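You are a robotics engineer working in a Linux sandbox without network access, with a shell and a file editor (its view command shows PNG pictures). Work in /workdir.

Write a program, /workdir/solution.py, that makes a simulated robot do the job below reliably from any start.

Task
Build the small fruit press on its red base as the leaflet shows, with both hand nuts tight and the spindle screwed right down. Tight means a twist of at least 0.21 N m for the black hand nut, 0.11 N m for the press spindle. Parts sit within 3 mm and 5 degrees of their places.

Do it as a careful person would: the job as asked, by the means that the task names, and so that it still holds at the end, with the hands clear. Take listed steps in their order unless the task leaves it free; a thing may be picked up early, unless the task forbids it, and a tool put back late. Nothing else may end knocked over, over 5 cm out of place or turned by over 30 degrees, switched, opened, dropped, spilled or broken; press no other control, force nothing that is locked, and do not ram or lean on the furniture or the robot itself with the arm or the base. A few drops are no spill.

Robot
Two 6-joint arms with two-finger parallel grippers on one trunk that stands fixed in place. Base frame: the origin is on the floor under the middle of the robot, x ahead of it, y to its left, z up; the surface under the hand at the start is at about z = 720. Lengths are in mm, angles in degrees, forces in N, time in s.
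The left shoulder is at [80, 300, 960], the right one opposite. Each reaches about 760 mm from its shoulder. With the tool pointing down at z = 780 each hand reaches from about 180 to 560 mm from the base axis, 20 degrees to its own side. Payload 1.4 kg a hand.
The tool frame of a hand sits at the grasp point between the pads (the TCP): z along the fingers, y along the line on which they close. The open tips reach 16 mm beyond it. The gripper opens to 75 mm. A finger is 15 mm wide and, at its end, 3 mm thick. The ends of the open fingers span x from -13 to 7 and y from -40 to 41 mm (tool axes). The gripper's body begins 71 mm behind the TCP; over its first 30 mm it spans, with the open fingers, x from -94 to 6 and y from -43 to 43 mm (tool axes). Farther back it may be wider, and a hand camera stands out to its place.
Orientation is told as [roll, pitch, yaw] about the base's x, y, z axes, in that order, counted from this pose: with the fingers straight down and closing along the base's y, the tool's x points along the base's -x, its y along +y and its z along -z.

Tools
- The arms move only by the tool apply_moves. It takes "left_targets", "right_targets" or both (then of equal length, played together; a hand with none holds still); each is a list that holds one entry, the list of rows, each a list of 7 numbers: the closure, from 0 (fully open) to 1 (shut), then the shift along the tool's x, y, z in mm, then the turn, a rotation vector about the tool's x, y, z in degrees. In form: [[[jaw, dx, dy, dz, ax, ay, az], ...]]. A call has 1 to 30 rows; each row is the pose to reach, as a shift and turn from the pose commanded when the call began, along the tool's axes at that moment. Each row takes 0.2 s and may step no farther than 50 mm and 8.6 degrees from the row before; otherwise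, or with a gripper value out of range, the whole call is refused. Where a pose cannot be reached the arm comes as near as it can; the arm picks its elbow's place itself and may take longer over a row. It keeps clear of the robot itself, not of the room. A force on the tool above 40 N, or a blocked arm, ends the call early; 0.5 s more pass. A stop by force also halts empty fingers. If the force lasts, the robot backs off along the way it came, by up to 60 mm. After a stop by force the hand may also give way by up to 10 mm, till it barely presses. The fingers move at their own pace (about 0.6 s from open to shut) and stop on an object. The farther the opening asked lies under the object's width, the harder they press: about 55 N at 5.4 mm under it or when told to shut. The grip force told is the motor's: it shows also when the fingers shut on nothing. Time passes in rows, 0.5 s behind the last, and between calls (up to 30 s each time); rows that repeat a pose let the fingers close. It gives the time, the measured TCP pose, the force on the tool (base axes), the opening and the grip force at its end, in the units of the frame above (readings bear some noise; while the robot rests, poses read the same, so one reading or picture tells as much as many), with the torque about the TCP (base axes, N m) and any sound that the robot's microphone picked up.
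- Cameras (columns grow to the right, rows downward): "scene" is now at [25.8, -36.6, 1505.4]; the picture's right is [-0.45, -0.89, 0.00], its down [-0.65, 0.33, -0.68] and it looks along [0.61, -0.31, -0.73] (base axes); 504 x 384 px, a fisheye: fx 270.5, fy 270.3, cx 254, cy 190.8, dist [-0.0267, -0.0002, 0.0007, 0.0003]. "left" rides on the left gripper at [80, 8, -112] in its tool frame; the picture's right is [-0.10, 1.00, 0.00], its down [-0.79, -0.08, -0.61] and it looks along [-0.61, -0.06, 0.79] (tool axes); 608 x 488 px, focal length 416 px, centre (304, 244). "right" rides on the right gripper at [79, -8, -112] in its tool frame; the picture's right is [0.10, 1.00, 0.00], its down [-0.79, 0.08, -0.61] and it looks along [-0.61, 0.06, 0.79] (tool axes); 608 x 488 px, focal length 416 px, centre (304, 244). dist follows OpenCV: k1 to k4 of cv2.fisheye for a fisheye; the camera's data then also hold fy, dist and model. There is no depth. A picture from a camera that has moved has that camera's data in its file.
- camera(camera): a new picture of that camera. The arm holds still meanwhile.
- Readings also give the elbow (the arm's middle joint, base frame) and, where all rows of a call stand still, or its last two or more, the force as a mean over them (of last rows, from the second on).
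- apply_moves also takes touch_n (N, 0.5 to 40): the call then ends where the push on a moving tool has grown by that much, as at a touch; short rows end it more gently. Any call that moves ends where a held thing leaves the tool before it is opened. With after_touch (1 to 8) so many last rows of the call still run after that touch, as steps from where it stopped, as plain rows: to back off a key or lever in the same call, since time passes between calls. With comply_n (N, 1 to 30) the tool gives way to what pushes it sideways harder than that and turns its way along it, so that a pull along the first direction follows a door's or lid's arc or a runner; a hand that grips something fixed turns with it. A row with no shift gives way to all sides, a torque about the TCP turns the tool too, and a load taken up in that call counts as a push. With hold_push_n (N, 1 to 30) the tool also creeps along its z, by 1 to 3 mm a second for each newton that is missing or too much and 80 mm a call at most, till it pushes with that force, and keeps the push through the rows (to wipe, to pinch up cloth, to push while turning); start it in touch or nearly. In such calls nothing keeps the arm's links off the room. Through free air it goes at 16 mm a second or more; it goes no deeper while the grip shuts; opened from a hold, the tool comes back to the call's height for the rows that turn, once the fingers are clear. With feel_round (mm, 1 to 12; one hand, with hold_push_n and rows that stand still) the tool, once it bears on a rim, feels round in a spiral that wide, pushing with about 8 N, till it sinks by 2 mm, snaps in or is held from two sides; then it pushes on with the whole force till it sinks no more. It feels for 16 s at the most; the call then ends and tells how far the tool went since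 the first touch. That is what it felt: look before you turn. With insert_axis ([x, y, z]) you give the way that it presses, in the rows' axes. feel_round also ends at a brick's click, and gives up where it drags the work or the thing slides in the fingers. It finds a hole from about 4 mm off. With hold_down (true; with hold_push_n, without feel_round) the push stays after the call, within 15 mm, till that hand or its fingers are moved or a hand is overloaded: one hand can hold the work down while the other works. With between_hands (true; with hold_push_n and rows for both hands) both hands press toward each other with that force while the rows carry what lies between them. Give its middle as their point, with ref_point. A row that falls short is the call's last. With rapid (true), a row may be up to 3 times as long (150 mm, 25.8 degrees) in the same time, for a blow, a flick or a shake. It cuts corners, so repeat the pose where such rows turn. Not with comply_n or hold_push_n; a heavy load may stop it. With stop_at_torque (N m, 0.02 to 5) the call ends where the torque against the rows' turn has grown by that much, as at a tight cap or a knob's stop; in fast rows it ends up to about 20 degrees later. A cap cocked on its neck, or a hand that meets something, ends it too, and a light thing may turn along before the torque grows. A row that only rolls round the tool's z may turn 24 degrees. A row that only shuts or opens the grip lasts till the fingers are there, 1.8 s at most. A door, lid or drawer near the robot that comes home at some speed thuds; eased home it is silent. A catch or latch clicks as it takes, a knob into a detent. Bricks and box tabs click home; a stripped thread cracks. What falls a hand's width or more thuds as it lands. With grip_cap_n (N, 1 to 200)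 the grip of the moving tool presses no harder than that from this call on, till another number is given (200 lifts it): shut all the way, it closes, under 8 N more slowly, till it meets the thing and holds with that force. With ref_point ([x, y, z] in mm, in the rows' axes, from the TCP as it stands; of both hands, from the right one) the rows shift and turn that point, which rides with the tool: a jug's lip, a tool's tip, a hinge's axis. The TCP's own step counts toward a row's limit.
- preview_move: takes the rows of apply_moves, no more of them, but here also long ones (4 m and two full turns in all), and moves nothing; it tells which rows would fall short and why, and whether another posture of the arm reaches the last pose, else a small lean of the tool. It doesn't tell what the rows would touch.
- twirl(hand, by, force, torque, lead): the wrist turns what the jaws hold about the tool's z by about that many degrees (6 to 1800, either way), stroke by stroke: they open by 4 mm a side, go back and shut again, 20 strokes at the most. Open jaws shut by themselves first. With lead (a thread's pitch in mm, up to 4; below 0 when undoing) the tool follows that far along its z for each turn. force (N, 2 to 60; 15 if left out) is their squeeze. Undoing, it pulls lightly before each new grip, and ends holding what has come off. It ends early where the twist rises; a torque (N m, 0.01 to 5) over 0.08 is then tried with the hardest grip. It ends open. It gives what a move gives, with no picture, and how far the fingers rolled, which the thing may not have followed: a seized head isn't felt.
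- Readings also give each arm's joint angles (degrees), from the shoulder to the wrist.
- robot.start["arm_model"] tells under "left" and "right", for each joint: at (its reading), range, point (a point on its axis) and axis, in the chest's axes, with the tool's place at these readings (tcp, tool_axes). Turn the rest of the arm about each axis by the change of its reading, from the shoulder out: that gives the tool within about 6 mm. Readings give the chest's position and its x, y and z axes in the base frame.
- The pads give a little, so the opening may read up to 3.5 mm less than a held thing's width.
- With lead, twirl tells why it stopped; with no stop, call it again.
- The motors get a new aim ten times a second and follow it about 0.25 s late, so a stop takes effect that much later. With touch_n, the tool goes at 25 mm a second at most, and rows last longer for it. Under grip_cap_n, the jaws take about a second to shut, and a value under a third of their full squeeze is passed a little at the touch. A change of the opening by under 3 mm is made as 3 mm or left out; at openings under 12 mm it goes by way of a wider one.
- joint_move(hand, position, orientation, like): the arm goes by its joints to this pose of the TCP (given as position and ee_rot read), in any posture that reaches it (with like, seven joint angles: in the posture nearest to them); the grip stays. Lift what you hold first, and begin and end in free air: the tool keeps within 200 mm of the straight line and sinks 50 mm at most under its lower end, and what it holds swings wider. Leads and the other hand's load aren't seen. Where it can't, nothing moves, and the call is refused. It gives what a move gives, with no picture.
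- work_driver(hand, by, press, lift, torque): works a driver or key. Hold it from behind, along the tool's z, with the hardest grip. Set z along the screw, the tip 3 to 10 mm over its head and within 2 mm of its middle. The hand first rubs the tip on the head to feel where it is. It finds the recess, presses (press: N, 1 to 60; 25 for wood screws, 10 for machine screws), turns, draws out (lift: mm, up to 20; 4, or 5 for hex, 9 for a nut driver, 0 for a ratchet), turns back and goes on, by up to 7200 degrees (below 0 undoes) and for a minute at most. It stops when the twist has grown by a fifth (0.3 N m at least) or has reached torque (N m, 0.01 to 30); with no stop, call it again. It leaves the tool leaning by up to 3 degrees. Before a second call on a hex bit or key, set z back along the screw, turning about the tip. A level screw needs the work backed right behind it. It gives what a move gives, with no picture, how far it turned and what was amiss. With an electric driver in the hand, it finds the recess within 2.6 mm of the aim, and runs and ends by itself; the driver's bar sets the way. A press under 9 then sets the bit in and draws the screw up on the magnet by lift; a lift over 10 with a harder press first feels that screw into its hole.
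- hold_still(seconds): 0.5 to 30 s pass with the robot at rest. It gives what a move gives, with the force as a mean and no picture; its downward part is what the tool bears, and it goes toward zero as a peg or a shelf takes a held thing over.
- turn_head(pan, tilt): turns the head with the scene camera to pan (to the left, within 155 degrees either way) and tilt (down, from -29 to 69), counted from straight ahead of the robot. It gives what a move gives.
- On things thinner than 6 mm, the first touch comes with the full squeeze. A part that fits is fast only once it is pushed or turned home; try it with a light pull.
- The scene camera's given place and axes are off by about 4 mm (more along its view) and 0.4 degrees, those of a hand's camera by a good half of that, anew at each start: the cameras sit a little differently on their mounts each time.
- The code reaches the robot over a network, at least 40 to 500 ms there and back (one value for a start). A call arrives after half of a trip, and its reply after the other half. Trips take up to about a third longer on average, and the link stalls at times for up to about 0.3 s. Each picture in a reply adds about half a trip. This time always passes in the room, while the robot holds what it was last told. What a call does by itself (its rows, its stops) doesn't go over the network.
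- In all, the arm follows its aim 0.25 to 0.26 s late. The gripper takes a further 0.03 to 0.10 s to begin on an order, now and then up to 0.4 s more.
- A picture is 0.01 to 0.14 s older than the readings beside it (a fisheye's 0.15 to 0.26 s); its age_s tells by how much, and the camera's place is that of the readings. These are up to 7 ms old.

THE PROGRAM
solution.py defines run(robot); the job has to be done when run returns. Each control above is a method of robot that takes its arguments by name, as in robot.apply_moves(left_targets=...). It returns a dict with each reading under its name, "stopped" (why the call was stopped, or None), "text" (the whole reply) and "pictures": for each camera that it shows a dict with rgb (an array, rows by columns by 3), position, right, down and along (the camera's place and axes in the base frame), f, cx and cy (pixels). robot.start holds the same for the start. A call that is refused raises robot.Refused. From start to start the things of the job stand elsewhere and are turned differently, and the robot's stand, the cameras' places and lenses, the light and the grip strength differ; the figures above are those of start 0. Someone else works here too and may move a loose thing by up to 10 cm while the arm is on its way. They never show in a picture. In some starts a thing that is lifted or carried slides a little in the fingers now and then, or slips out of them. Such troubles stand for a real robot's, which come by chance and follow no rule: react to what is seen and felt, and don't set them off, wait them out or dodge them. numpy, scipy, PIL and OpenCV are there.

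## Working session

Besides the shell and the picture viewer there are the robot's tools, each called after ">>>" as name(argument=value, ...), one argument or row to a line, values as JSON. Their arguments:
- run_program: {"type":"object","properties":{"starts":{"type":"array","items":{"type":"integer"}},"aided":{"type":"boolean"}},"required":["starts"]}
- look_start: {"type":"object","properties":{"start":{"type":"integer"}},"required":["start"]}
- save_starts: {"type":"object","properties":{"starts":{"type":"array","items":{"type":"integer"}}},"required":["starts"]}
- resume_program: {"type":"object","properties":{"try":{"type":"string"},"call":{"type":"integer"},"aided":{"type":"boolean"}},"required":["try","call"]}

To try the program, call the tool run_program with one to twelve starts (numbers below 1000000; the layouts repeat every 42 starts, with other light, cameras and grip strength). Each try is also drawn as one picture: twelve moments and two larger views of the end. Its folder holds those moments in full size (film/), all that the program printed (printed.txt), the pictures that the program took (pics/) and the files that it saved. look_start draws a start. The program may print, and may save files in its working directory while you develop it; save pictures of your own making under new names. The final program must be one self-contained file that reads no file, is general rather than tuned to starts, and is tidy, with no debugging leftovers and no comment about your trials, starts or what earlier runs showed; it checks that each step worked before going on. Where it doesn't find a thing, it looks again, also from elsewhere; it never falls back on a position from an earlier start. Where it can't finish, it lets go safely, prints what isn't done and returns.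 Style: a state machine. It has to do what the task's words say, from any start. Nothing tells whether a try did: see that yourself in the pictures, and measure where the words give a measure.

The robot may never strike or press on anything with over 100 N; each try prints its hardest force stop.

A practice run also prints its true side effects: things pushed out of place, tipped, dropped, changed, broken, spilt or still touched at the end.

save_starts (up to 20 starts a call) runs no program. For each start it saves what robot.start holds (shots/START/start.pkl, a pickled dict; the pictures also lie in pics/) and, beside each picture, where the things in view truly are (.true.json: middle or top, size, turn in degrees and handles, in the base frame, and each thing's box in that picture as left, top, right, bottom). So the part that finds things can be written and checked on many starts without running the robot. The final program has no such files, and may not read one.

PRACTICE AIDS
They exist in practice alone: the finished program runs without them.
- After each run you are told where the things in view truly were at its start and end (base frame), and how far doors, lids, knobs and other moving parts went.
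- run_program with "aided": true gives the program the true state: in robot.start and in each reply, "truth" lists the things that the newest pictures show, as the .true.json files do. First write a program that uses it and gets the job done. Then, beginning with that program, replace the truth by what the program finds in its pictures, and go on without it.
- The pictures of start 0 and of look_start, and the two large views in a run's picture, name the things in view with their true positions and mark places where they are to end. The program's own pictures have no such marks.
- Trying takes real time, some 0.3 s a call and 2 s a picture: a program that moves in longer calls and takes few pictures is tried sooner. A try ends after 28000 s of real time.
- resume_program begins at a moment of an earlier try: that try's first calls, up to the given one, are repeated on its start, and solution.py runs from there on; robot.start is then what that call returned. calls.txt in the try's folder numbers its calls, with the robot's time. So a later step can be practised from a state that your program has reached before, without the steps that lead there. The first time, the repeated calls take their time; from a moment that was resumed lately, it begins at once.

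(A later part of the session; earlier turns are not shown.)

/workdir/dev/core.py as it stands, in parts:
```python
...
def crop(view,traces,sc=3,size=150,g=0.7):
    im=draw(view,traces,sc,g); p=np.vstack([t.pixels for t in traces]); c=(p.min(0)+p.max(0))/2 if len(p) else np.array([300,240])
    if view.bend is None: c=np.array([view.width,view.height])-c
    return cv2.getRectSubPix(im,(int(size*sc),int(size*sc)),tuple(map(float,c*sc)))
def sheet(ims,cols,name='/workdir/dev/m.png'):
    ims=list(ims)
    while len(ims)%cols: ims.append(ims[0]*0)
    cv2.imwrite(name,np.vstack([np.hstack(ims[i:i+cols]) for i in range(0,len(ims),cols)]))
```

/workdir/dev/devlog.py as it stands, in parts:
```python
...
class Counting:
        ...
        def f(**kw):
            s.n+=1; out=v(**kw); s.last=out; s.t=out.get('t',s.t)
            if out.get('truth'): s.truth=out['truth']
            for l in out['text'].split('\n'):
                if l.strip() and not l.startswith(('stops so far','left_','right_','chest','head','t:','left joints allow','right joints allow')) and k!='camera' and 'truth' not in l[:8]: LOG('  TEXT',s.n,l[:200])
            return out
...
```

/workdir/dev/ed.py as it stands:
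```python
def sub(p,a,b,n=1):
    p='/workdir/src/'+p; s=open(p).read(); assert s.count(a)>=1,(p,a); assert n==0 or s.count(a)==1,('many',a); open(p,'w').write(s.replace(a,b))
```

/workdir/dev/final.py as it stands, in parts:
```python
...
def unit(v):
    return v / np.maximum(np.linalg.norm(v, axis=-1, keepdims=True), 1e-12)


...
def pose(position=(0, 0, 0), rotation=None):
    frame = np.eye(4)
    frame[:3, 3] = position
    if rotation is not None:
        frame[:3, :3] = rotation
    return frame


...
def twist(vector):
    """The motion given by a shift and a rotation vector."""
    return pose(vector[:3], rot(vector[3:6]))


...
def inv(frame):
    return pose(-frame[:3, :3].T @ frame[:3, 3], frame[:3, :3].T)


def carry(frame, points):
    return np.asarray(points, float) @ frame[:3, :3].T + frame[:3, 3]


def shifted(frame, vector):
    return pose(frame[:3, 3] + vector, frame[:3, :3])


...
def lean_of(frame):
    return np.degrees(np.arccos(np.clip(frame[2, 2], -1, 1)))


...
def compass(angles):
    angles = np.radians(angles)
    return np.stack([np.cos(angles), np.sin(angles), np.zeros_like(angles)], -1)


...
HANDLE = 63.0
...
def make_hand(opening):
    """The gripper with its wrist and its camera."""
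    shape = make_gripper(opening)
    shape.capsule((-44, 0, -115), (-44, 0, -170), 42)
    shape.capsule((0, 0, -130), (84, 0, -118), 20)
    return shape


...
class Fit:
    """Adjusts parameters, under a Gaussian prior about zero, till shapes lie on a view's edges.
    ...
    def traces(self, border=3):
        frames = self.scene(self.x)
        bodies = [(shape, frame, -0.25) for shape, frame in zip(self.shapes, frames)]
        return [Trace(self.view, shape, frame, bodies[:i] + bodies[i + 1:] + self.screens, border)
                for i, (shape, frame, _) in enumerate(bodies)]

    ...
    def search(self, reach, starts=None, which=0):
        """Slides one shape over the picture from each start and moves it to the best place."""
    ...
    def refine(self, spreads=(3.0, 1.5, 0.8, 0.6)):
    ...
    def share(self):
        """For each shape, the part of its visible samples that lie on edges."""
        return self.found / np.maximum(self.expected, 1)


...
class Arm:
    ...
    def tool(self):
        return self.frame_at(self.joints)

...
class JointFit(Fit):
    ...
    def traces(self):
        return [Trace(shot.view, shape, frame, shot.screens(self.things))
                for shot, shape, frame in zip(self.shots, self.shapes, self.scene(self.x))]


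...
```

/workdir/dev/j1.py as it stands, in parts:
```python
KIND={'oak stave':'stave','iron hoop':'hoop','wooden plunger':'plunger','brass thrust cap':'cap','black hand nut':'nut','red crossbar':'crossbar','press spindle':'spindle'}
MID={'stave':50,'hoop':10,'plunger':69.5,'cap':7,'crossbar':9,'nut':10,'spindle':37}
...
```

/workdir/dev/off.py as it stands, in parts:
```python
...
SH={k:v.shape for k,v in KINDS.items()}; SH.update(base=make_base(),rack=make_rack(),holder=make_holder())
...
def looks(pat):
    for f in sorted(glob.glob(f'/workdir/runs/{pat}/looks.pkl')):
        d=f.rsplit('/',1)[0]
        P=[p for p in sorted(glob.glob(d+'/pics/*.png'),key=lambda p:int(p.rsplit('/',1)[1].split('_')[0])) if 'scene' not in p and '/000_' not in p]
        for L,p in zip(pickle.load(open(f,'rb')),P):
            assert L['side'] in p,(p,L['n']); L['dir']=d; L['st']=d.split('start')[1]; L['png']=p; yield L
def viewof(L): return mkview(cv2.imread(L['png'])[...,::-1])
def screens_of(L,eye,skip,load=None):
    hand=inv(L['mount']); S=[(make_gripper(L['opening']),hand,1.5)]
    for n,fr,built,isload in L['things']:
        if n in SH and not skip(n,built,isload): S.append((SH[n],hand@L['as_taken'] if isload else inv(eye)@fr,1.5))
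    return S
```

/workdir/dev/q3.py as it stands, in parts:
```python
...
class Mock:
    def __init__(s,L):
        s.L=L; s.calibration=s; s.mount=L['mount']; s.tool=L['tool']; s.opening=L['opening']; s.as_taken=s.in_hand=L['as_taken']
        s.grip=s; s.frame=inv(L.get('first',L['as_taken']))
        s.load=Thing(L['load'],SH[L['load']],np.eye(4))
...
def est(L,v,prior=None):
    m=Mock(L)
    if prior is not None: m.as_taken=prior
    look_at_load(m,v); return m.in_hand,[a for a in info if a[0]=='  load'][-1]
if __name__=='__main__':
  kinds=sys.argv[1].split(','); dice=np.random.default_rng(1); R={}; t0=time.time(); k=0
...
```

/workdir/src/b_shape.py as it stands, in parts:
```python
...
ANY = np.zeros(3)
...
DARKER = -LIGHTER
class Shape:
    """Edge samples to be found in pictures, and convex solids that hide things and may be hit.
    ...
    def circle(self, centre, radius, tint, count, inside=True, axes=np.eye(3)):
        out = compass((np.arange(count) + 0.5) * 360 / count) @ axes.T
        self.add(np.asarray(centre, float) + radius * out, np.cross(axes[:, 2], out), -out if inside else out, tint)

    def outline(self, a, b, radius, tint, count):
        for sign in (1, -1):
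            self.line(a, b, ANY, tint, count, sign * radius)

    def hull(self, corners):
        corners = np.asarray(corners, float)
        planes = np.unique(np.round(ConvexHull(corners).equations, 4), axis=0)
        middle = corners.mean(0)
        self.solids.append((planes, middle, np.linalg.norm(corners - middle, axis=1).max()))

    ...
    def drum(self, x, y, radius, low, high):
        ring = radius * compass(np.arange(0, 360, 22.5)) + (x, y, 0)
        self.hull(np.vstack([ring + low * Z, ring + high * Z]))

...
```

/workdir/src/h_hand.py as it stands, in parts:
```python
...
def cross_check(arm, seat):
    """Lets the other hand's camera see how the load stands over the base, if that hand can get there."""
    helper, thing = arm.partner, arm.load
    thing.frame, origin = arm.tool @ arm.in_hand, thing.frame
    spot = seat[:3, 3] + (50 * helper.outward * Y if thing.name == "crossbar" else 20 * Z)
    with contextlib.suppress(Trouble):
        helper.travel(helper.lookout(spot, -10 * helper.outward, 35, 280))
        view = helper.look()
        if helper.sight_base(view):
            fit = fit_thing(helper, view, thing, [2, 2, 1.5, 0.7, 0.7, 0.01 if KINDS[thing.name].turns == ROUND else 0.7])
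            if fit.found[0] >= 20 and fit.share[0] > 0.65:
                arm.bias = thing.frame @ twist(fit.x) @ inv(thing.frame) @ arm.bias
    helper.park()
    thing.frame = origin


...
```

```bash
cd /workdir/dev; cat > q15.py <<'E'
# cross-check variants against truth
from q3 import *
import core
def old_spindle():
    shape = Shape()
    shape.circle((0, 0, 54), 13.8, ANY, 28); shape.circle((0, 0, 72), 13.8, ANY, 28)
    shape.outline((0, 0, 54), (0, 0, 72), 13.8, DARKER, 6); shape.outline((0, 0, 2), (0, 0, 54), 5.9, ANY, 14)
    for sign in (1, -1): shape.outline((sign * 14, 0, HANDLE), (sign * 34.5, 0, HANDLE), 5.9, DARKER, 8)
    shape.drum(0, 0, 13.8, 54, 72); shape.drum(0, 0, 5.9, 0, 54)
    shape.hull([(x, 5.9 * y, HANDLE + 5.9 * z) for y, z, _ in compass(np.arange(0, 360, 30)) for x in (-36, 36)])
    return shape
def based(L,v,extra=(),least=20):
    eye=L['tool']@L['mount']; M=[(SH[n],f) for n,f,b,l in L['things'] if n=='base' or n=='crossbar' and b]
    sc=screens_of(L,eye,lambda n,b,l:n=='base' or n=='crossbar' and b)+list(extra)
    fit=Fit(v,[m[0] for m in M],lambda x:[inv(eye@twist(x))@m[1] for m in M],[1.8,1.8,1.8,.35,.35,.35],sc).refine()
    ok=fit.found.sum()>=max(least,0.65*fit.expected.sum())
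    return (eye@twist(fit.x) if ok else eye),int(fit.found.sum())
def pairs(pat,kinds):
    prev=None
    for L in looks(pat):
        if prev and prev['load'] in kinds and L['side']!=prev['side'] and not L['load'] and L['dir']==prev['dir'] and L['tool'][2,3]>900 and abs((prev['tool']@prev['as_taken'])[0,3]-475)<30:
            if any(n==prev['load'] and np.linalg.norm((f-prev['tool']@prev['as_taken'])[:3,3])<25 for n,f,b,l in L['things']): yield prev,L
        prev=L
def err(L,H,name,P):
    base=[t[1] for t in L['things'] if t[0]=='base'][0]; c=carry(inv(base)@P,MID[name]*Z)+(475,-58.2,720)
    T=[t for t in L['truth']+H['truth'] if KIND.get(t['name'])==name]; t=min(T,key=lambda t:np.linalg.norm(t['centre']-c))
    return t['centre']-c,t['tilt']
if __name__=='__main__':
  name=sys.argv[1]; R={}
  if len(sys.argv)>3: SH['spindle']=old_spindle()
  for H,L in pairs(sys.argv[2],[name]):
    vh,vc=viewof(H),viewof(L); h,lg=est(H,vh); eh,nh=based(H,vh); tool=eh@inv(H['mount']); P0=tool@h
    e0=L['tool']@L['mount']; hand=[(make_hand(H['opening']),inv(e0)@tool,1.5)]
    ec,nc=based(L,vc,hand); hand=[(make_hand(H['opening']),inv(ec)@tool,1.5)]
    sc=screens_of(L,ec,lambda n,b,l:n==name and not b)+hand
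    spin=0.01 if name=='nut' else 0.7
    f1=Fit(vc,[SH[name]],lambda x:[inv(ec)@P0@twist(x)],[2,2,1.5,.7,.7,spin],sc).refine(); P1=P0@twist(f1.x)
    ray=unit(carry(P0,SH[name].middle)-eh[:3,3]); ray2=unit(carry(P0,SH[name].middle)-ec[:3,3]); side=unit(np.cross(ray,Z)); up=np.cross(side,ray)
    def pl(x): return shifted(P0@twist((0,0,0,*x[3:6])),x[0]*ray+x[1]*side+x[2]*up)
    f2=max((Fit(vc,[SH[name]],lambda x:[inv(ec)@shifted(pl(x),x[6]*ray2)],[3,.3,.5,.3,1,spin,4],sc,(s,0,0,0,0,0,0)).refine() for s in(-3,0,3)),key=lambda f:3*f.found[0]-2*f.expected[0]-abs(f.x[0])); P2=pl(f2.x)
    out=[]
    for k,P in (('own',P0),('now',P1),('tri',P2)):
        e,t=err(L,H,name,P); R.setdefault(k,[]).append(e); out.append(e.round(1))
    print(L['dir'][-11:].replace('_start','_'),H['side'][0],nh,nc,*out,'sh %.2f %.2f n%d'%(f1.share[0],f2.share[0],f2.found[0]),'tilt',t,'%.1f %.1f'%(lean_of(P0),lean_of(P2)),'d %.1f'%f2.x[6])
  for k,v in R.items(): print(k,np.median(v,0),1.48*np.median(np.abs(v-np.median(v,0)),0))
E
python3 q15.py nut '03[78]*' & python3 q15.py spindle '03[78]*' > /tmp/a.txt; wait; cat /tmp/a.txt; python3 q15.py spindle '03[78]*' old
```

```text
037_62 l 123 57 [-2.4 -0.6  1.2] [-0.4 -2.3  0.4] [ 0.1 -0.8 -0.5] sh 0.88 0.88 n29 tilt 1 0.4 0.2 d 1.6
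037_62 r 188 51 [-1.6 -0.1 -0.4] [-1.5  0.2 -0.6] [-1.3  0.2 -0.6] sh 0.60 0.64 n27 tilt 0 0.7 0.9 d 1.0
037_64 l 128 54 [-2.4 -0.6  0.9] [-0.6 -2.3  0.1] [-0.1 -0.8 -0.7] sh 0.85 0.85 n29 tilt 0 0.2 0.5 d 1.4
037_64 r 218 62 [-1.7 -0.7  0.1] [-1.2  0.9 -1.6] [-0.5  1.1 -1.6] sh 0.74 0.65 n17 tilt 0 0.4 0.4 d 1.2
037_66 l 128 61 [ 0.3 -0.7 -0.5] [-0.4 -0.8 -0.1] [-0.3 -0.7 -0.1] sh 0.73 0.84 n31 tilt 0 0.2 0.3 d 2.5
037_66 r 230 65 [-0.6 -0.9 -0.1] [-1.2 -0.4 -1. ] [-0.6 -0.6 -1.1] sh 0.79 0.79 n23 tilt 1 0.6 0.9 d -0.5
037_69 l 139 52 [-1.6 -0.3  0.9] [-0.3 -1.8  0.1] [ 0.3 -0.5 -0.6] sh 0.87 0.81 n25 tilt 0 0.2 0.2 d 1.7
037_69 r 178 76 [-0.9 -2.3  0.3] [-0.3 -0.6 -0.2] [-0.1 -0.8 -0.3] sh 0.90 0.90 n26 tilt 0 0.1 0.1 d 1.0
037_70 l 114 53 [-3.3 -1.4  0.4] [-1.3 -2.9 -0. ] [-0.9 -1.6 -0.8] sh 0.94 0.94 n29 tilt 0 0.4 0.5 d 1.1
037_70 r 180 66 [-1.4 -2.1 -0.1] [-0.5 -0.2 -0.4] [-0.1 -0.4 -1. ] sh 0.62 0.55 n11 tilt 0 0.7 0.7 d -0.2
037_73 l 75 39 [-5.4 -0.7  2.4] [-5.1 -0.5  2.6] [-2.4 -0.5  0.8] sh 0.33 0.35 n17 tilt 1 1.8 2.0 d -0.3
037_79 l 121 50 [-2.3 -1.5  0.4] [-0.8 -3.1 -0. ] [-0.3 -1.7 -0.9] sh 0.87 0.87 n27 tilt 0 0.3 0.3 d 1.6
037_79 r 198 53 [-2.  -2.5  0.5] [-1.2 -1.4 -0.9] [-1.1 -1.3 -1. ] sh 0.84 0.88 n28 tilt 0 0.6 0.4 d -2.1
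037_80 l 121 52 [-2.6 -1.3  0.1] [-1.2 -2.3 -0.1] [-0.9 -1.5 -0.7] sh 0.87 0.90 n28 tilt 0 0.4 0.3 d 0.2
037_80 r 209 62 [-0.5 -0.5 -1.5] [-0.6 -0.5 -1.1] [-0.6 -0.6 -1.2] sh 0.79 0.79 n23 tilt 0 1.0 1.3 d 1.3
038_42 l 117 47 [-1.4 -0.3  0.7] [-0.3 -1.8  0. ] [ 0.8 -0.2 -0.9] sh 0.66 0.73 n22 tilt 0 0.5 0.4 d 1.4
038_42 r 156 64 [-2.4 -2.5  0.3] [-0.4 -1.4  0.1] [-0.4  0.  -0.8] sh 0.47 0.85 n23 tilt 1 0.7 0.7 d 1.2
038_44 l 116 52 [-3.1 -0.6  1.3] [-1.6 -2.3  0.7] [-1.  -0.9 -0.1] sh 0.83 0.83 n29 tilt 1 0.3 0.9 d 2.1
038_44 r 209 66 [-1.3 -1.6  0.1] [-0.6 -0.3 -0.9] [-0.6 -0.4 -1.1] sh 0.85 0.90 n18 tilt 1 0.1 0.2 d -1.5
038_45 l 109 52 [-0.1  0.2 -0.1] [-0.  -0.8 -0.5] [ 0.4  0.3 -1.2] sh 0.80 0.87 n26 tilt 0 0.4 0.1 d 0.8
038_45 r 194 73 [-0.8 -1.3 -0.2] [ 0.3  0.5 -1.2] [ 0.2  0.5 -1.5] sh 0.93 0.86 n25 tilt 0 0.3 0.4 d -2.1
038_46 l 72 51 [-3.1  0.2  0.3] [-1.3 -1.3 -0.3] [-0.7 -0.6 -0.1] sh 0.83 0.83 n34 tilt 1 1.8 2.0 d 1.6
038_46 r 201 63 [-1.2 -0.9  0.1] [-0.8  0.2  0.1] [-0.7 -0.3 -0.2] sh 0.71 0.73 n22 tilt 0 0.2 0.6 d 2.1
038_48 l 143 52 [-2.4  0.4  0.2] [-1.3 -1.1 -0.8] [-0.7  0.2 -1.4] sh 0.71 0.68 n21 tilt 1 0.4 0.6 d 1.5
038_48 r 170 58 [-2.6 -3.   0.8] [-0.1  0.4 -0.4] [-0.   0.3 -0.4] sh 0.96 0.96 n26 tilt 1 0.8 0.6 d 0.9
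038_49 l 111 50 [-3.3 -0.7  0.6] [-1.  -2.7 -0.3] [-0.3 -1.  -1.2] sh 0.67 0.64 n21 tilt 0 0.5 0.3 d 2.0
038_49 r 146 60 [-2.3 -3.9  0.8] [-3.4 -4.6  0.4] [-0.   0.5 -1.7] sh 0.34 0.72 n31 tilt 2 1.5 1.6 d 2.1
own [-2.   -0.7   0.29] [0.92 0.95 0.53]
now [-0.77 -1.13 -0.18] [0.64 1.34 0.47]
tri [-0.43 -0.5  -0.78] [0.47 0.53 0.55]Traceback (most recent call last):
  File "/workdir/dev/q15.py", line 43, in <module>
    e,t=err(L,H,name,P); R.setdefault(k,[]).append(e); out.append(e.round(1))
        ~~~^^^^^^^^^^^^
  File "/workdir/dev/q15.py", line 26, in err
    T=[t for t in L['truth']+H['truth'] if KIND.get(t['name'])==name]; t=min(T,key=lambda t:np.linalg.norm(t['centre']-c))
                                                                         ~~~^^^^^^^^^^^^^^^^^^^^^^^^^^^^^^^^^^^^^^^^^^^^^^
ValueError: min() iterable argument is empty
Traceback (most recent call last):
  File "/workdir/dev/q15.py", line 43, in <module>
    e,t=err(L,H,name,P); R.setdefault(k,[]).append(e); out.append(e.round(1))
        ~~~^^^^^^^^^^^^
  File "/workdir/dev/q15.py", line 26, in err
    T=[t for t in L['truth']+H['truth'] if KIND.get(t['name'])==name]; t=min(T,key=lambda t:np.linalg.norm(t['centre']-c))
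                                                                         ~~~^^^^^^^^^^^^^^^^^^^^^^^^^^^^^^^^^^^^^^^^^^^^^^
ValueError: min() iterable argument is empty
```

```bash
cd /workdir/dev; python3 - <<'E'
from ed import sub
s=open('q15.py').read()
s=s.replace("if KIND.get(t['name'])==name]; t=min(T","if KIND.get(t['name'])==name]\n    if not T: return np.full(3,np.nan),-1\n    t=min(T").replace("np.median","np.nanmedian")
s=s.replace("'d %.1f'%f2.x[6])","'x',f2.x.round(1),'tipd',(P2-P0)[:3,3].round(1))")
open('q15.py','w').write(s)
E
python3 q15.py spindle '03[78]*' > /tmp/a.txt &  python3 q15.py spindle '03[78]*' old; wait; cat /tmp/a.txt; python3 q15.py crossbar '03[78]*' | cut -c1-110
```

```text
037_62 l 16 111 [nan nan nan] [nan nan nan] [nan nan nan] sh 0.86 0.86 n57 tilt -1 3.9 3.8 x [-1.6 -0.  -0.1  0.  -0.1  0.1  0.8] tipd [-1.5  0.1  0.5]
037_64 r 70 144 [nan nan nan] [nan nan nan] [nan nan nan] sh 0.77 0.87 n20 tilt -1 0.9 1.6 x [-0.5  0.1  0.2  0.1  1.   0.   0.5] tipd [-0.1 -0.3  0.4]
037_66 l 45 113 [nan nan nan] [nan nan nan] [nan nan nan] sh 0.57 0.58 n39 tilt -1 1.8 1.2 x [-0.8 -0.   0.1 -0.   1.1 -0.1  1.7] tipd [-0.6  0.2  0.4]
037_69 l 20 107 [nan nan nan] [nan nan nan] [nan nan nan] sh 0.87 0.90 n54 tilt -1 2.9 1.4 x [-0.6  0.1 -0.9  0.1 -1.5  0.1  4.5] tipd [-0.8  0.2 -0.6]
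037_70 l 26 110 [nan nan nan] [nan nan nan] [nan nan nan] sh 0.67 0.63 n33 tilt -1 2.7 3.2 x [-2.6  0.  -0.1  0.   0.5 -0.  -0.2] tipd [-2.4  0.6  0.8]
037_79 l 53 101 [nan nan nan] [nan nan nan] [nan nan nan] sh 0.45 0.57 n27 tilt -1 1.3 1.0 x [ 4.   0.   0.1  0.  -0.3  0.1 -0.9] tipd [ 3.7 -0.9 -1. ]
037_79 l 56 90 [nan nan nan] [nan nan nan] [nan nan nan] sh 0.42 0.44 n22 tilt -1 9.5 9.6 x [ 2.2  0.1 -0.1  0.  -0.1 -0.  -0.5] tipd [ 2.  -0.5 -0.7]
037_80 l 14 118 [nan nan nan] [nan nan nan] [nan nan nan] sh 0.66 0.83 n54 tilt -1 2.8 0.1 x [-1.9  0.  -0.3  0.   2.8 -0.2  1.8] tipd [-1.9  0.1  0.4]
038_42 l 54 104 [nan nan nan] [nan nan nan] [nan nan nan] sh 0.67 0.95 n52 tilt -1 0.2 0.6 x [-3.3 -0.   0.2 -0.   0.5 -0.   0.8] tipd [-3.   0.3  1.3]
038_44 l 18 108 [nan nan nan] [nan nan nan] [nan nan nan] sh 0.47 0.53 n32 tilt -1 4.7 4.2 x [-3.5 -0.  -0.  -0.  -0.5 -0.   1.3] tipd [-3.1  0.8  1.3]
038_45 l 22 109 [nan nan nan] [nan nan nan] [nan nan nan] sh 0.64 0.58 n33 tilt -1 2.3 1.9 x [ 2.8  0.  -0.4  0.  -0.5  0.1  0.8] tipd [ 2.4 -0.6 -1.3]
038_46 l 21 108 [nan nan nan] [nan nan nan] [nan nan nan] sh 0.63 0.65 n43 tilt -1 2.6 2.1 x [ 2.1  0.   0.  -0.  -0.6  0.1 -0.1] tipd [ 2.  -0.1 -0.7]
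038_48 l 35 137 [nan nan nan] [nan nan nan] [nan nan nan] sh 0.85 0.86 n50 tilt -1 2.8 1.5 x [-1.5 -0.  -0.5 -0.  -1.2  0.   5.6] tipd [-1.5  0.4  0.2]
038_49 l 19 104 [nan nan nan] [nan nan nan] [nan nan nan] sh 0.31 0.39 n22 tilt -1 1.9 2.1 x [-5.4  0.  -0.2  0.  -0.2 -0.  -0.2] tipd [-5.2  0.4  1.6]
038_49 l 52 88 [nan nan nan] [nan nan nan] [nan nan nan] sh 0.32 0.33 n11 tilt -1 2.3 2.2 x [ 2.2  0.   0.  -0.  -0.   0.   0.4] tipd [ 2.1 -0.2 -0.6]
own [nan nan nan] [nan nan nan]
now [nan nan nan] [nan nan nan]
tri [nan nan nan] [nan nan nan]
037_62 l 16 111 [nan nan nan] [nan nan nan] [nan nan nan] sh 0.78 0.59 n42 tilt -1 3.7 4.0 x [-2.8 -0.  -0.   0.   0.3  0.   2.7] tipd [-2.6  0.3  1. ]
037_64 r 72 144 [nan nan nan] [nan nan nan] [nan nan nan] sh 0.84 0.84 n32 tilt -1 2.3 2.9 x [-2.7  0.   0.1  0.   0.6  0.   0.2] tipd [-0.8 -1.9  1.7]
037_66 l 45 113 [nan nan nan] [nan nan nan] [nan nan nan] sh 0.87 0.87 n59 tilt -1 1.9 2.2 x [-1.2 -0.   0.  -0.   0.3 -0.   0.8] tipd [-1.   0.3  0.6]
037_69 l 20 107 [nan nan nan] [nan nan nan] [nan nan nan] sh 0.84 0.86 n59 tilt -1 1.4 1.7 x [-2.  -0.  -0.1 -0.   0.2  0.1  1.4] tipd [-1.8  0.5  0.7]
037_70 l 26 111 [nan nan nan] [nan nan nan] [nan nan nan] sh 0.52 0.77 n49 tilt -1 1.5 1.2 x [-3.4  0.  -0.2  0.  -0.3 -0.1 -1.4] tipd [-3.1  0.7  1.1]
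037_79 l 53 101 [nan nan nan] [nan nan nan] [nan nan nan] sh 0.56 0.50 n31 tilt -1 0.7 0.6 x [ 1.4  0.1 -0.3  0.   0.2 -0.  -2.3] tipd [ 1.2 -0.3 -0.6]
037_79 l 56 90 [nan nan nan] [nan nan nan] [nan nan nan] sh 0.51 0.55 n37 tilt -1 0.4 1.4 x [-2.  -0.1  0.1  0.  -0.9 -0.2  2.1] tipd [-1.8  0.5  0.6]
037_80 l 14 118 [nan nan nan] [nan nan nan] [nan nan nan] sh 0.82 0.82 n67 tilt -1 0.4 1.0 x [-1.5 -0.1  0.6 -0.   0.7  0.1  1.4] tipd [-1.1  0.1  1.1]
038_42 l 54 105 [nan nan nan] [nan nan nan] [nan nan nan] sh 0.58 0.77 n53 tilt -1 0.4 0.9 x [-3.1 -0.   0.2 -0.   0.6  0.1  1.3] tipd [-2.8  0.3  1.3]
038_44 l 18 110 [nan nan nan] [nan nan nan] [nan nan nan] sh 0.52 0.45 n30 tilt -1 0.5 0.5 x [-0.5  0.  -0.3  0.  -0.7  0.  -0.8] tipd [-0.6  0.1 -0. ]
038_45 l 22 109 [nan nan nan] [nan nan nan] [nan nan nan] sh 0.85 0.82 n51 tilt -1 1.1 1.2 x [-3.7  0.1 -0.8  0.   0.2  0.   2. ] tipd [-3.6  0.8  0.7]
038_46 l 21 108 [nan nan nan] [nan nan nan] [nan nan nan] sh 0.32 0.34 n28 tilt -1 0.7 0.7 x [ 0.3  0.  -0.3  0.   0.1 -0.   3.7] tipd [ 0.2 -0.  -0.4]
038_48 l 35 137 [nan nan nan] [nan nan nan] [nan nan nan] sh 0.82 0.83 n62 tilt -1 1.4 1.7 x [-2.1 -0.   0.6 -0.   0.4  0.1 -0.3] tipd [-1.6  0.4  1.5]
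038_49 l 19 104 [nan nan nan] [nan nan nan] [nan nan nan] sh 0.55 0.51 n36 tilt -1 1.8 2.3 x [-3.6 -0.   0.5 -0.   0.5 -0.1 -3.4] tipd [-3.2  0.3  1.8]
038_49 l 52 89 [nan nan nan] [nan nan nan] [nan nan nan] sh 0.41 0.36 n21 tilt -1 0.5 1.4 x [ 0.6  0.1 -0.4  0.  -0.9 -0.1 -1.2] tipd [ 0.4 -0.1 -0.6]
own [nan nan nan] [nan nan nan]
now [nan nan nan] [nan nan nan]
tri [nan nan nan] [nan nan nan]
037_62 r 0 96 [-0.4 -0.4 -0.7] [ 0.3 -0.1  1.2] [ 0.2 -2.3  1.4] sh 0.98 0.93 n108 tilt 1 1.0 0.6 x [ 2.8 -0.3
037_64 r 0 83 [-0.1  0.1  0.1] [0.1 0.2 0.7] [ 0.1 -0.3  0.6] sh 0.97 0.98 n101 tilt 2 1.5 1.6 x [ 0.6 -0.1 -0
037_66 r 0 86 [-0.5  0.1  0.5] [ 0.5 -0.3  0.2] [-0.1 -0.4  0.5] sh 0.97 0.99 n91 tilt 1 0.9 0.8 x [ 1.  -0.3 
037_69 r 0 90 [-0.2 -1.2  0.2] [ 0.2 -0.7  0.3] [ 0.2 -1.5  0.2] sh 1.00 1.00 n113 tilt 1 1.2 1.1 x [ 0.8 -0.3
037_70 r 0 105 [-1.1 -0.7 -0. ] [-0.6  0.   0.7] [-0.6 -0.3  0.7] sh 0.99 0.99 n134 tilt 1 0.7 0.6 x [ 0.1 -0.
037_73 r 0 90 [ 0.2 -0.3  0.3] [ 0.4 -0.1  0.6] [ 0.6 -0.9  0.3] sh 1.00 1.00 n135 tilt 1 1.2 1.3 x [ 0.9 -0.4
037_79 r 0 100 [ 0.4 -0.8  0.2] [ 0.6 -0.   1. ] [ 0.7 -0.8  0.8] sh 0.99 0.99 n106 tilt 2 2.0 1.8 x [ 0.3 -0.
037_80 r 0 94 [-0.5  0.2 -0.2] [ 0.2 -0.2  0.5] [-0.2 -0.1  0.6] sh 0.98 0.99 n96 tilt 2 1.5 1.6 x [ 0.6 -0.3 
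038_42 r 0 94 [-1.1 -0.4  0.3] [ 0.1 -0.   0.8] [-0.7 -0.3  1. ] sh 1.00 0.99 n97 tilt 1 1.2 1.1 x [ 0.4 -0.4 
038_44 r 0 81 [-0.1 -0.  -0.1] [0.5 0.3 0.8] [ 0.2 -0.6  0.7] sh 1.00 0.96 n97 tilt 1 1.0 1.1 x [ 0.9 -0.2 -0.
038_45 r 0 92 [-0.7 -1.5  0.2] [ 0.  -0.6  0.9] [-0.3 -1.3  0.9] sh 0.99 0.99 n101 tilt 1 1.3 1.0 x [ 0.3 -0.4
038_46 r 0 98 [ 0.1 -0.4 -0.8] [0.1 0.5 0.8] [ 0.6 -0.9  0.4] sh 0.98 0.99 n141 tilt 1 1.0 1.0 x [ 1.  -0.4 -0
038_48 r 0 88 [-0.3 -0.5  0.3] [ 0.7 -0.2  0.8] [ 0.1 -0.4  1. ] sh 1.00 1.00 n103 tilt 1 1.1 0.9 x [ 0.3 -0.4
038_49 r 0 99 [ 0.2 -0.8  0.4] [0.2 0.2 0.5] [ 0.6 -0.9  0.2] sh 0.97 0.96 n122 tilt 2 1.6 1.8 x [ 0.4 -0.4 -0
own [-0.2  -0.39  0.17] [0.49 0.58 0.24]
now [ 0.23 -0.06  0.76] [0.24 0.29 0.22]
tri [ 0.14 -0.71  0.67] [0.55 0.5  0.38]/workdir/dev/q15.py:47: RuntimeWarning: All-NaN slice encountered
  for k,v in R.items(): print(k,np.nanmedian(v,0),1.48*np.nanmedian(np.abs(v-np.nanmedian(v,0)),0))
/workdir/dev/q15.py:47: RuntimeWarning: All-NaN slice encountered
  for k,v in R.items(): print(k,np.nanmedian(v,0),1.48*np.nanmedian(np.abs(v-np.nanmedian(v,0)),0))
```

```bash
cd /workdir/dev; grep -n "def crop" -A14 core.py; grep -n "def sheet" -A6 core.py; cat > q16.py <<'E'
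from q15 import *
name='spindle'; ims=[]
if len(sys.argv)>2: exec(open(sys.argv[2]).read())
for H,L in pairs(sys.argv[1],[name]):
    vh,vc=viewof(H),viewof(L); eh,nh=based(H,vh); tool=eh@inv(H['mount']); P0=tool@H['as_taken']
    e0=L['tool']@L['mount']; hand=[(make_hand(H['opening']),inv(e0)@tool,1.5)]
    ec,nc=based(L,vc,hand); hand=[(make_hand(H['opening']),inv(ec)@tool,1.5)]
    sc=screens_of(L,ec,lambda n,b,l:n==name and not b)+hand
    ray=unit(carry(P0,SH[name].middle)-eh[:3,3]); ray2=unit(carry(P0,SH[name].middle)-ec[:3,3]); side=unit(np.cross(ray,Z)); up=np.cross(side,ray)
    def pl(x): return shifted(P0@pose(HANDLE*Z)@twist((0,0,0,*x[3:6]))@pose(-HANDLE*Z),x[0]*ray+x[1]*side+x[2]*up)
    def mk(s):
        f=Fit(vc,[SH[name]],lambda x:[inv(ec)@shifted(pl(x),x[6]*ray2)],[4,.3,2,.3,3,.7,4],sc,(0,0,0,0,s,0,0)); f.search(8); return f.refine((2,1.2,.8,.6))
    f2=max((mk(s) for s in(-6,-3,0,3,6)),key=lambda f:3*f.found[0]-2*f.expected[0]-abs(f.x[0])); P2=pl(f2.x)
    print(L['dir'][-11:].replace('_start','_'),H['side'][0],nh,nc,'sh %.2f n%d'%(f2.share[0],f2.found[0]),'x',f2.x.round(1),'tipd',(P2-P0)[:3,3].round(1))
    im=crop(vc,f2.traces(),3,330,0.55); ims.append(im[:,170:490].copy() if im.shape[1]>500 else im); cv2.putText(ims[-1],L['st'],(2,14),0,0.5,(0,255,255))
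sheet(ims[-15:],5)
E
python3 q16.py '03[78]*'
```

```text
14:def crop(view,traces,sc=3,size=150,g=0.7):
15-    im=draw(view,traces,sc,g); p=np.vstack([t.pixels for t in traces]); c=(p.min(0)+p.max(0))/2 if len(p) else np.array([300,240])
16-    if view.bend is None: c=np.array([view.width,view.height])-c
17-    return cv2.getRectSubPix(im,(int(size*sc),int(size*sc)),tuple(map(float,c*sc)))
18-def sheet(ims,cols,name='/workdir/dev/m.png'):
19-    ims=list(ims)
20-    while len(ims)%cols: ims.append(ims[0]*0)
21-    cv2.imwrite(name,np.vstack([np.hstack(ims[i:i+cols]) for i in range(0,len(ims),cols)]))
18:def sheet(ims,cols,name='/workdir/dev/m.png'):
19-    ims=list(ims)
20-    while len(ims)%cols: ims.append(ims[0]*0)
21-    cv2.imwrite(name,np.vstack([np.hstack(ims[i:i+cols]) for i in range(0,len(ims),cols)]))
037_62 l 16 111 sh 0.78 n62 x [-1.5 -0.  -1.7  0.   4.   0.1  1.7] tipd [-6.4  0.3 -0.8]
037_64 r 72 144 sh 0.84 n32 x [ 0.1  0.   2.5 -0.   1.2  0.   0.7] tipd [0.1 0.3 2. ]
037_66 l 45 113 sh 0.86 n59 x [ 0.2 -0.   1.5  0.   0.1 -0.   0.5] tipd [ 0.8 -0.2  1.2]
037_69 l 20 107 sh 0.86 n59 x [-1.4  0.  -1.5 -0.   1.   0.1  0.7] tipd [-2.9  0.6 -0.8]
037_70 l 26 111 sh 0.83 n54 x [-2.9 -0.  -1.1  0.   1.2  0.1  2. ] tipd [-4.3  1.   0.1]
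037_79 l 53 101 sh 0.70 n35 x [ 0.3  0.  -3.3  0.  -3.7  0.   1.3] tipd [ 3.5 -0.7 -3.2]
037_79 l 56 90 sh 0.50 n28 x [ 1.5  0.  -0.9 -0.1  3.3 -0.1 -2.4] tipd [-2.4  0.3 -1.1]
037_80 l 14 118 sh 0.84 n68 x [ 0.2 -0.   0.8  0.   0.6  0.1  1.7] tipd [-0.1 -0.   0.7]
038_42 l 54 105 sh 0.77 n53 x [-3.2 -0.   2.1  0.   1.   0.1  1.3] tipd [-3.3  0.3  3.2]
038_44 l 18 110 sh 0.77 n50 x [-7.1 -0.  -1.9  0.   1.3  0.1  1.4] tipd [-8.5  2.1  1. ]
038_45 l 22 109 sh 0.85 n52 x [-4.2 -0.  -0.6  0.   0.6  0.   0.4] tipd [-4.6  1.1  1.1]
038_46 l 21 108 sh 0.82 n56 x [-7.6  0.  -4.9  0.   2.2  0.1  1.3] tipd [-11.2   0.6  -1.8]
038_48 l 35 137 sh 0.83 n62 x [-2.2 -0.   0.6  0.   0.8  0.1  0.4] tipd [-2.5  0.6  1.5]
038_49 l 19 104 sh 0.73 n55 x [-7.9 -0.   0.2  0.1  1.   0.1  4.2] tipd [-8.4  0.6  3. ]
038_49 l 52 89 sh 0.46 n30 x [ 3.   0.1 -4.2 -0.1  2.6 -0.1 -3.1] tipd [-1.3 -0.3 -4.9]
```

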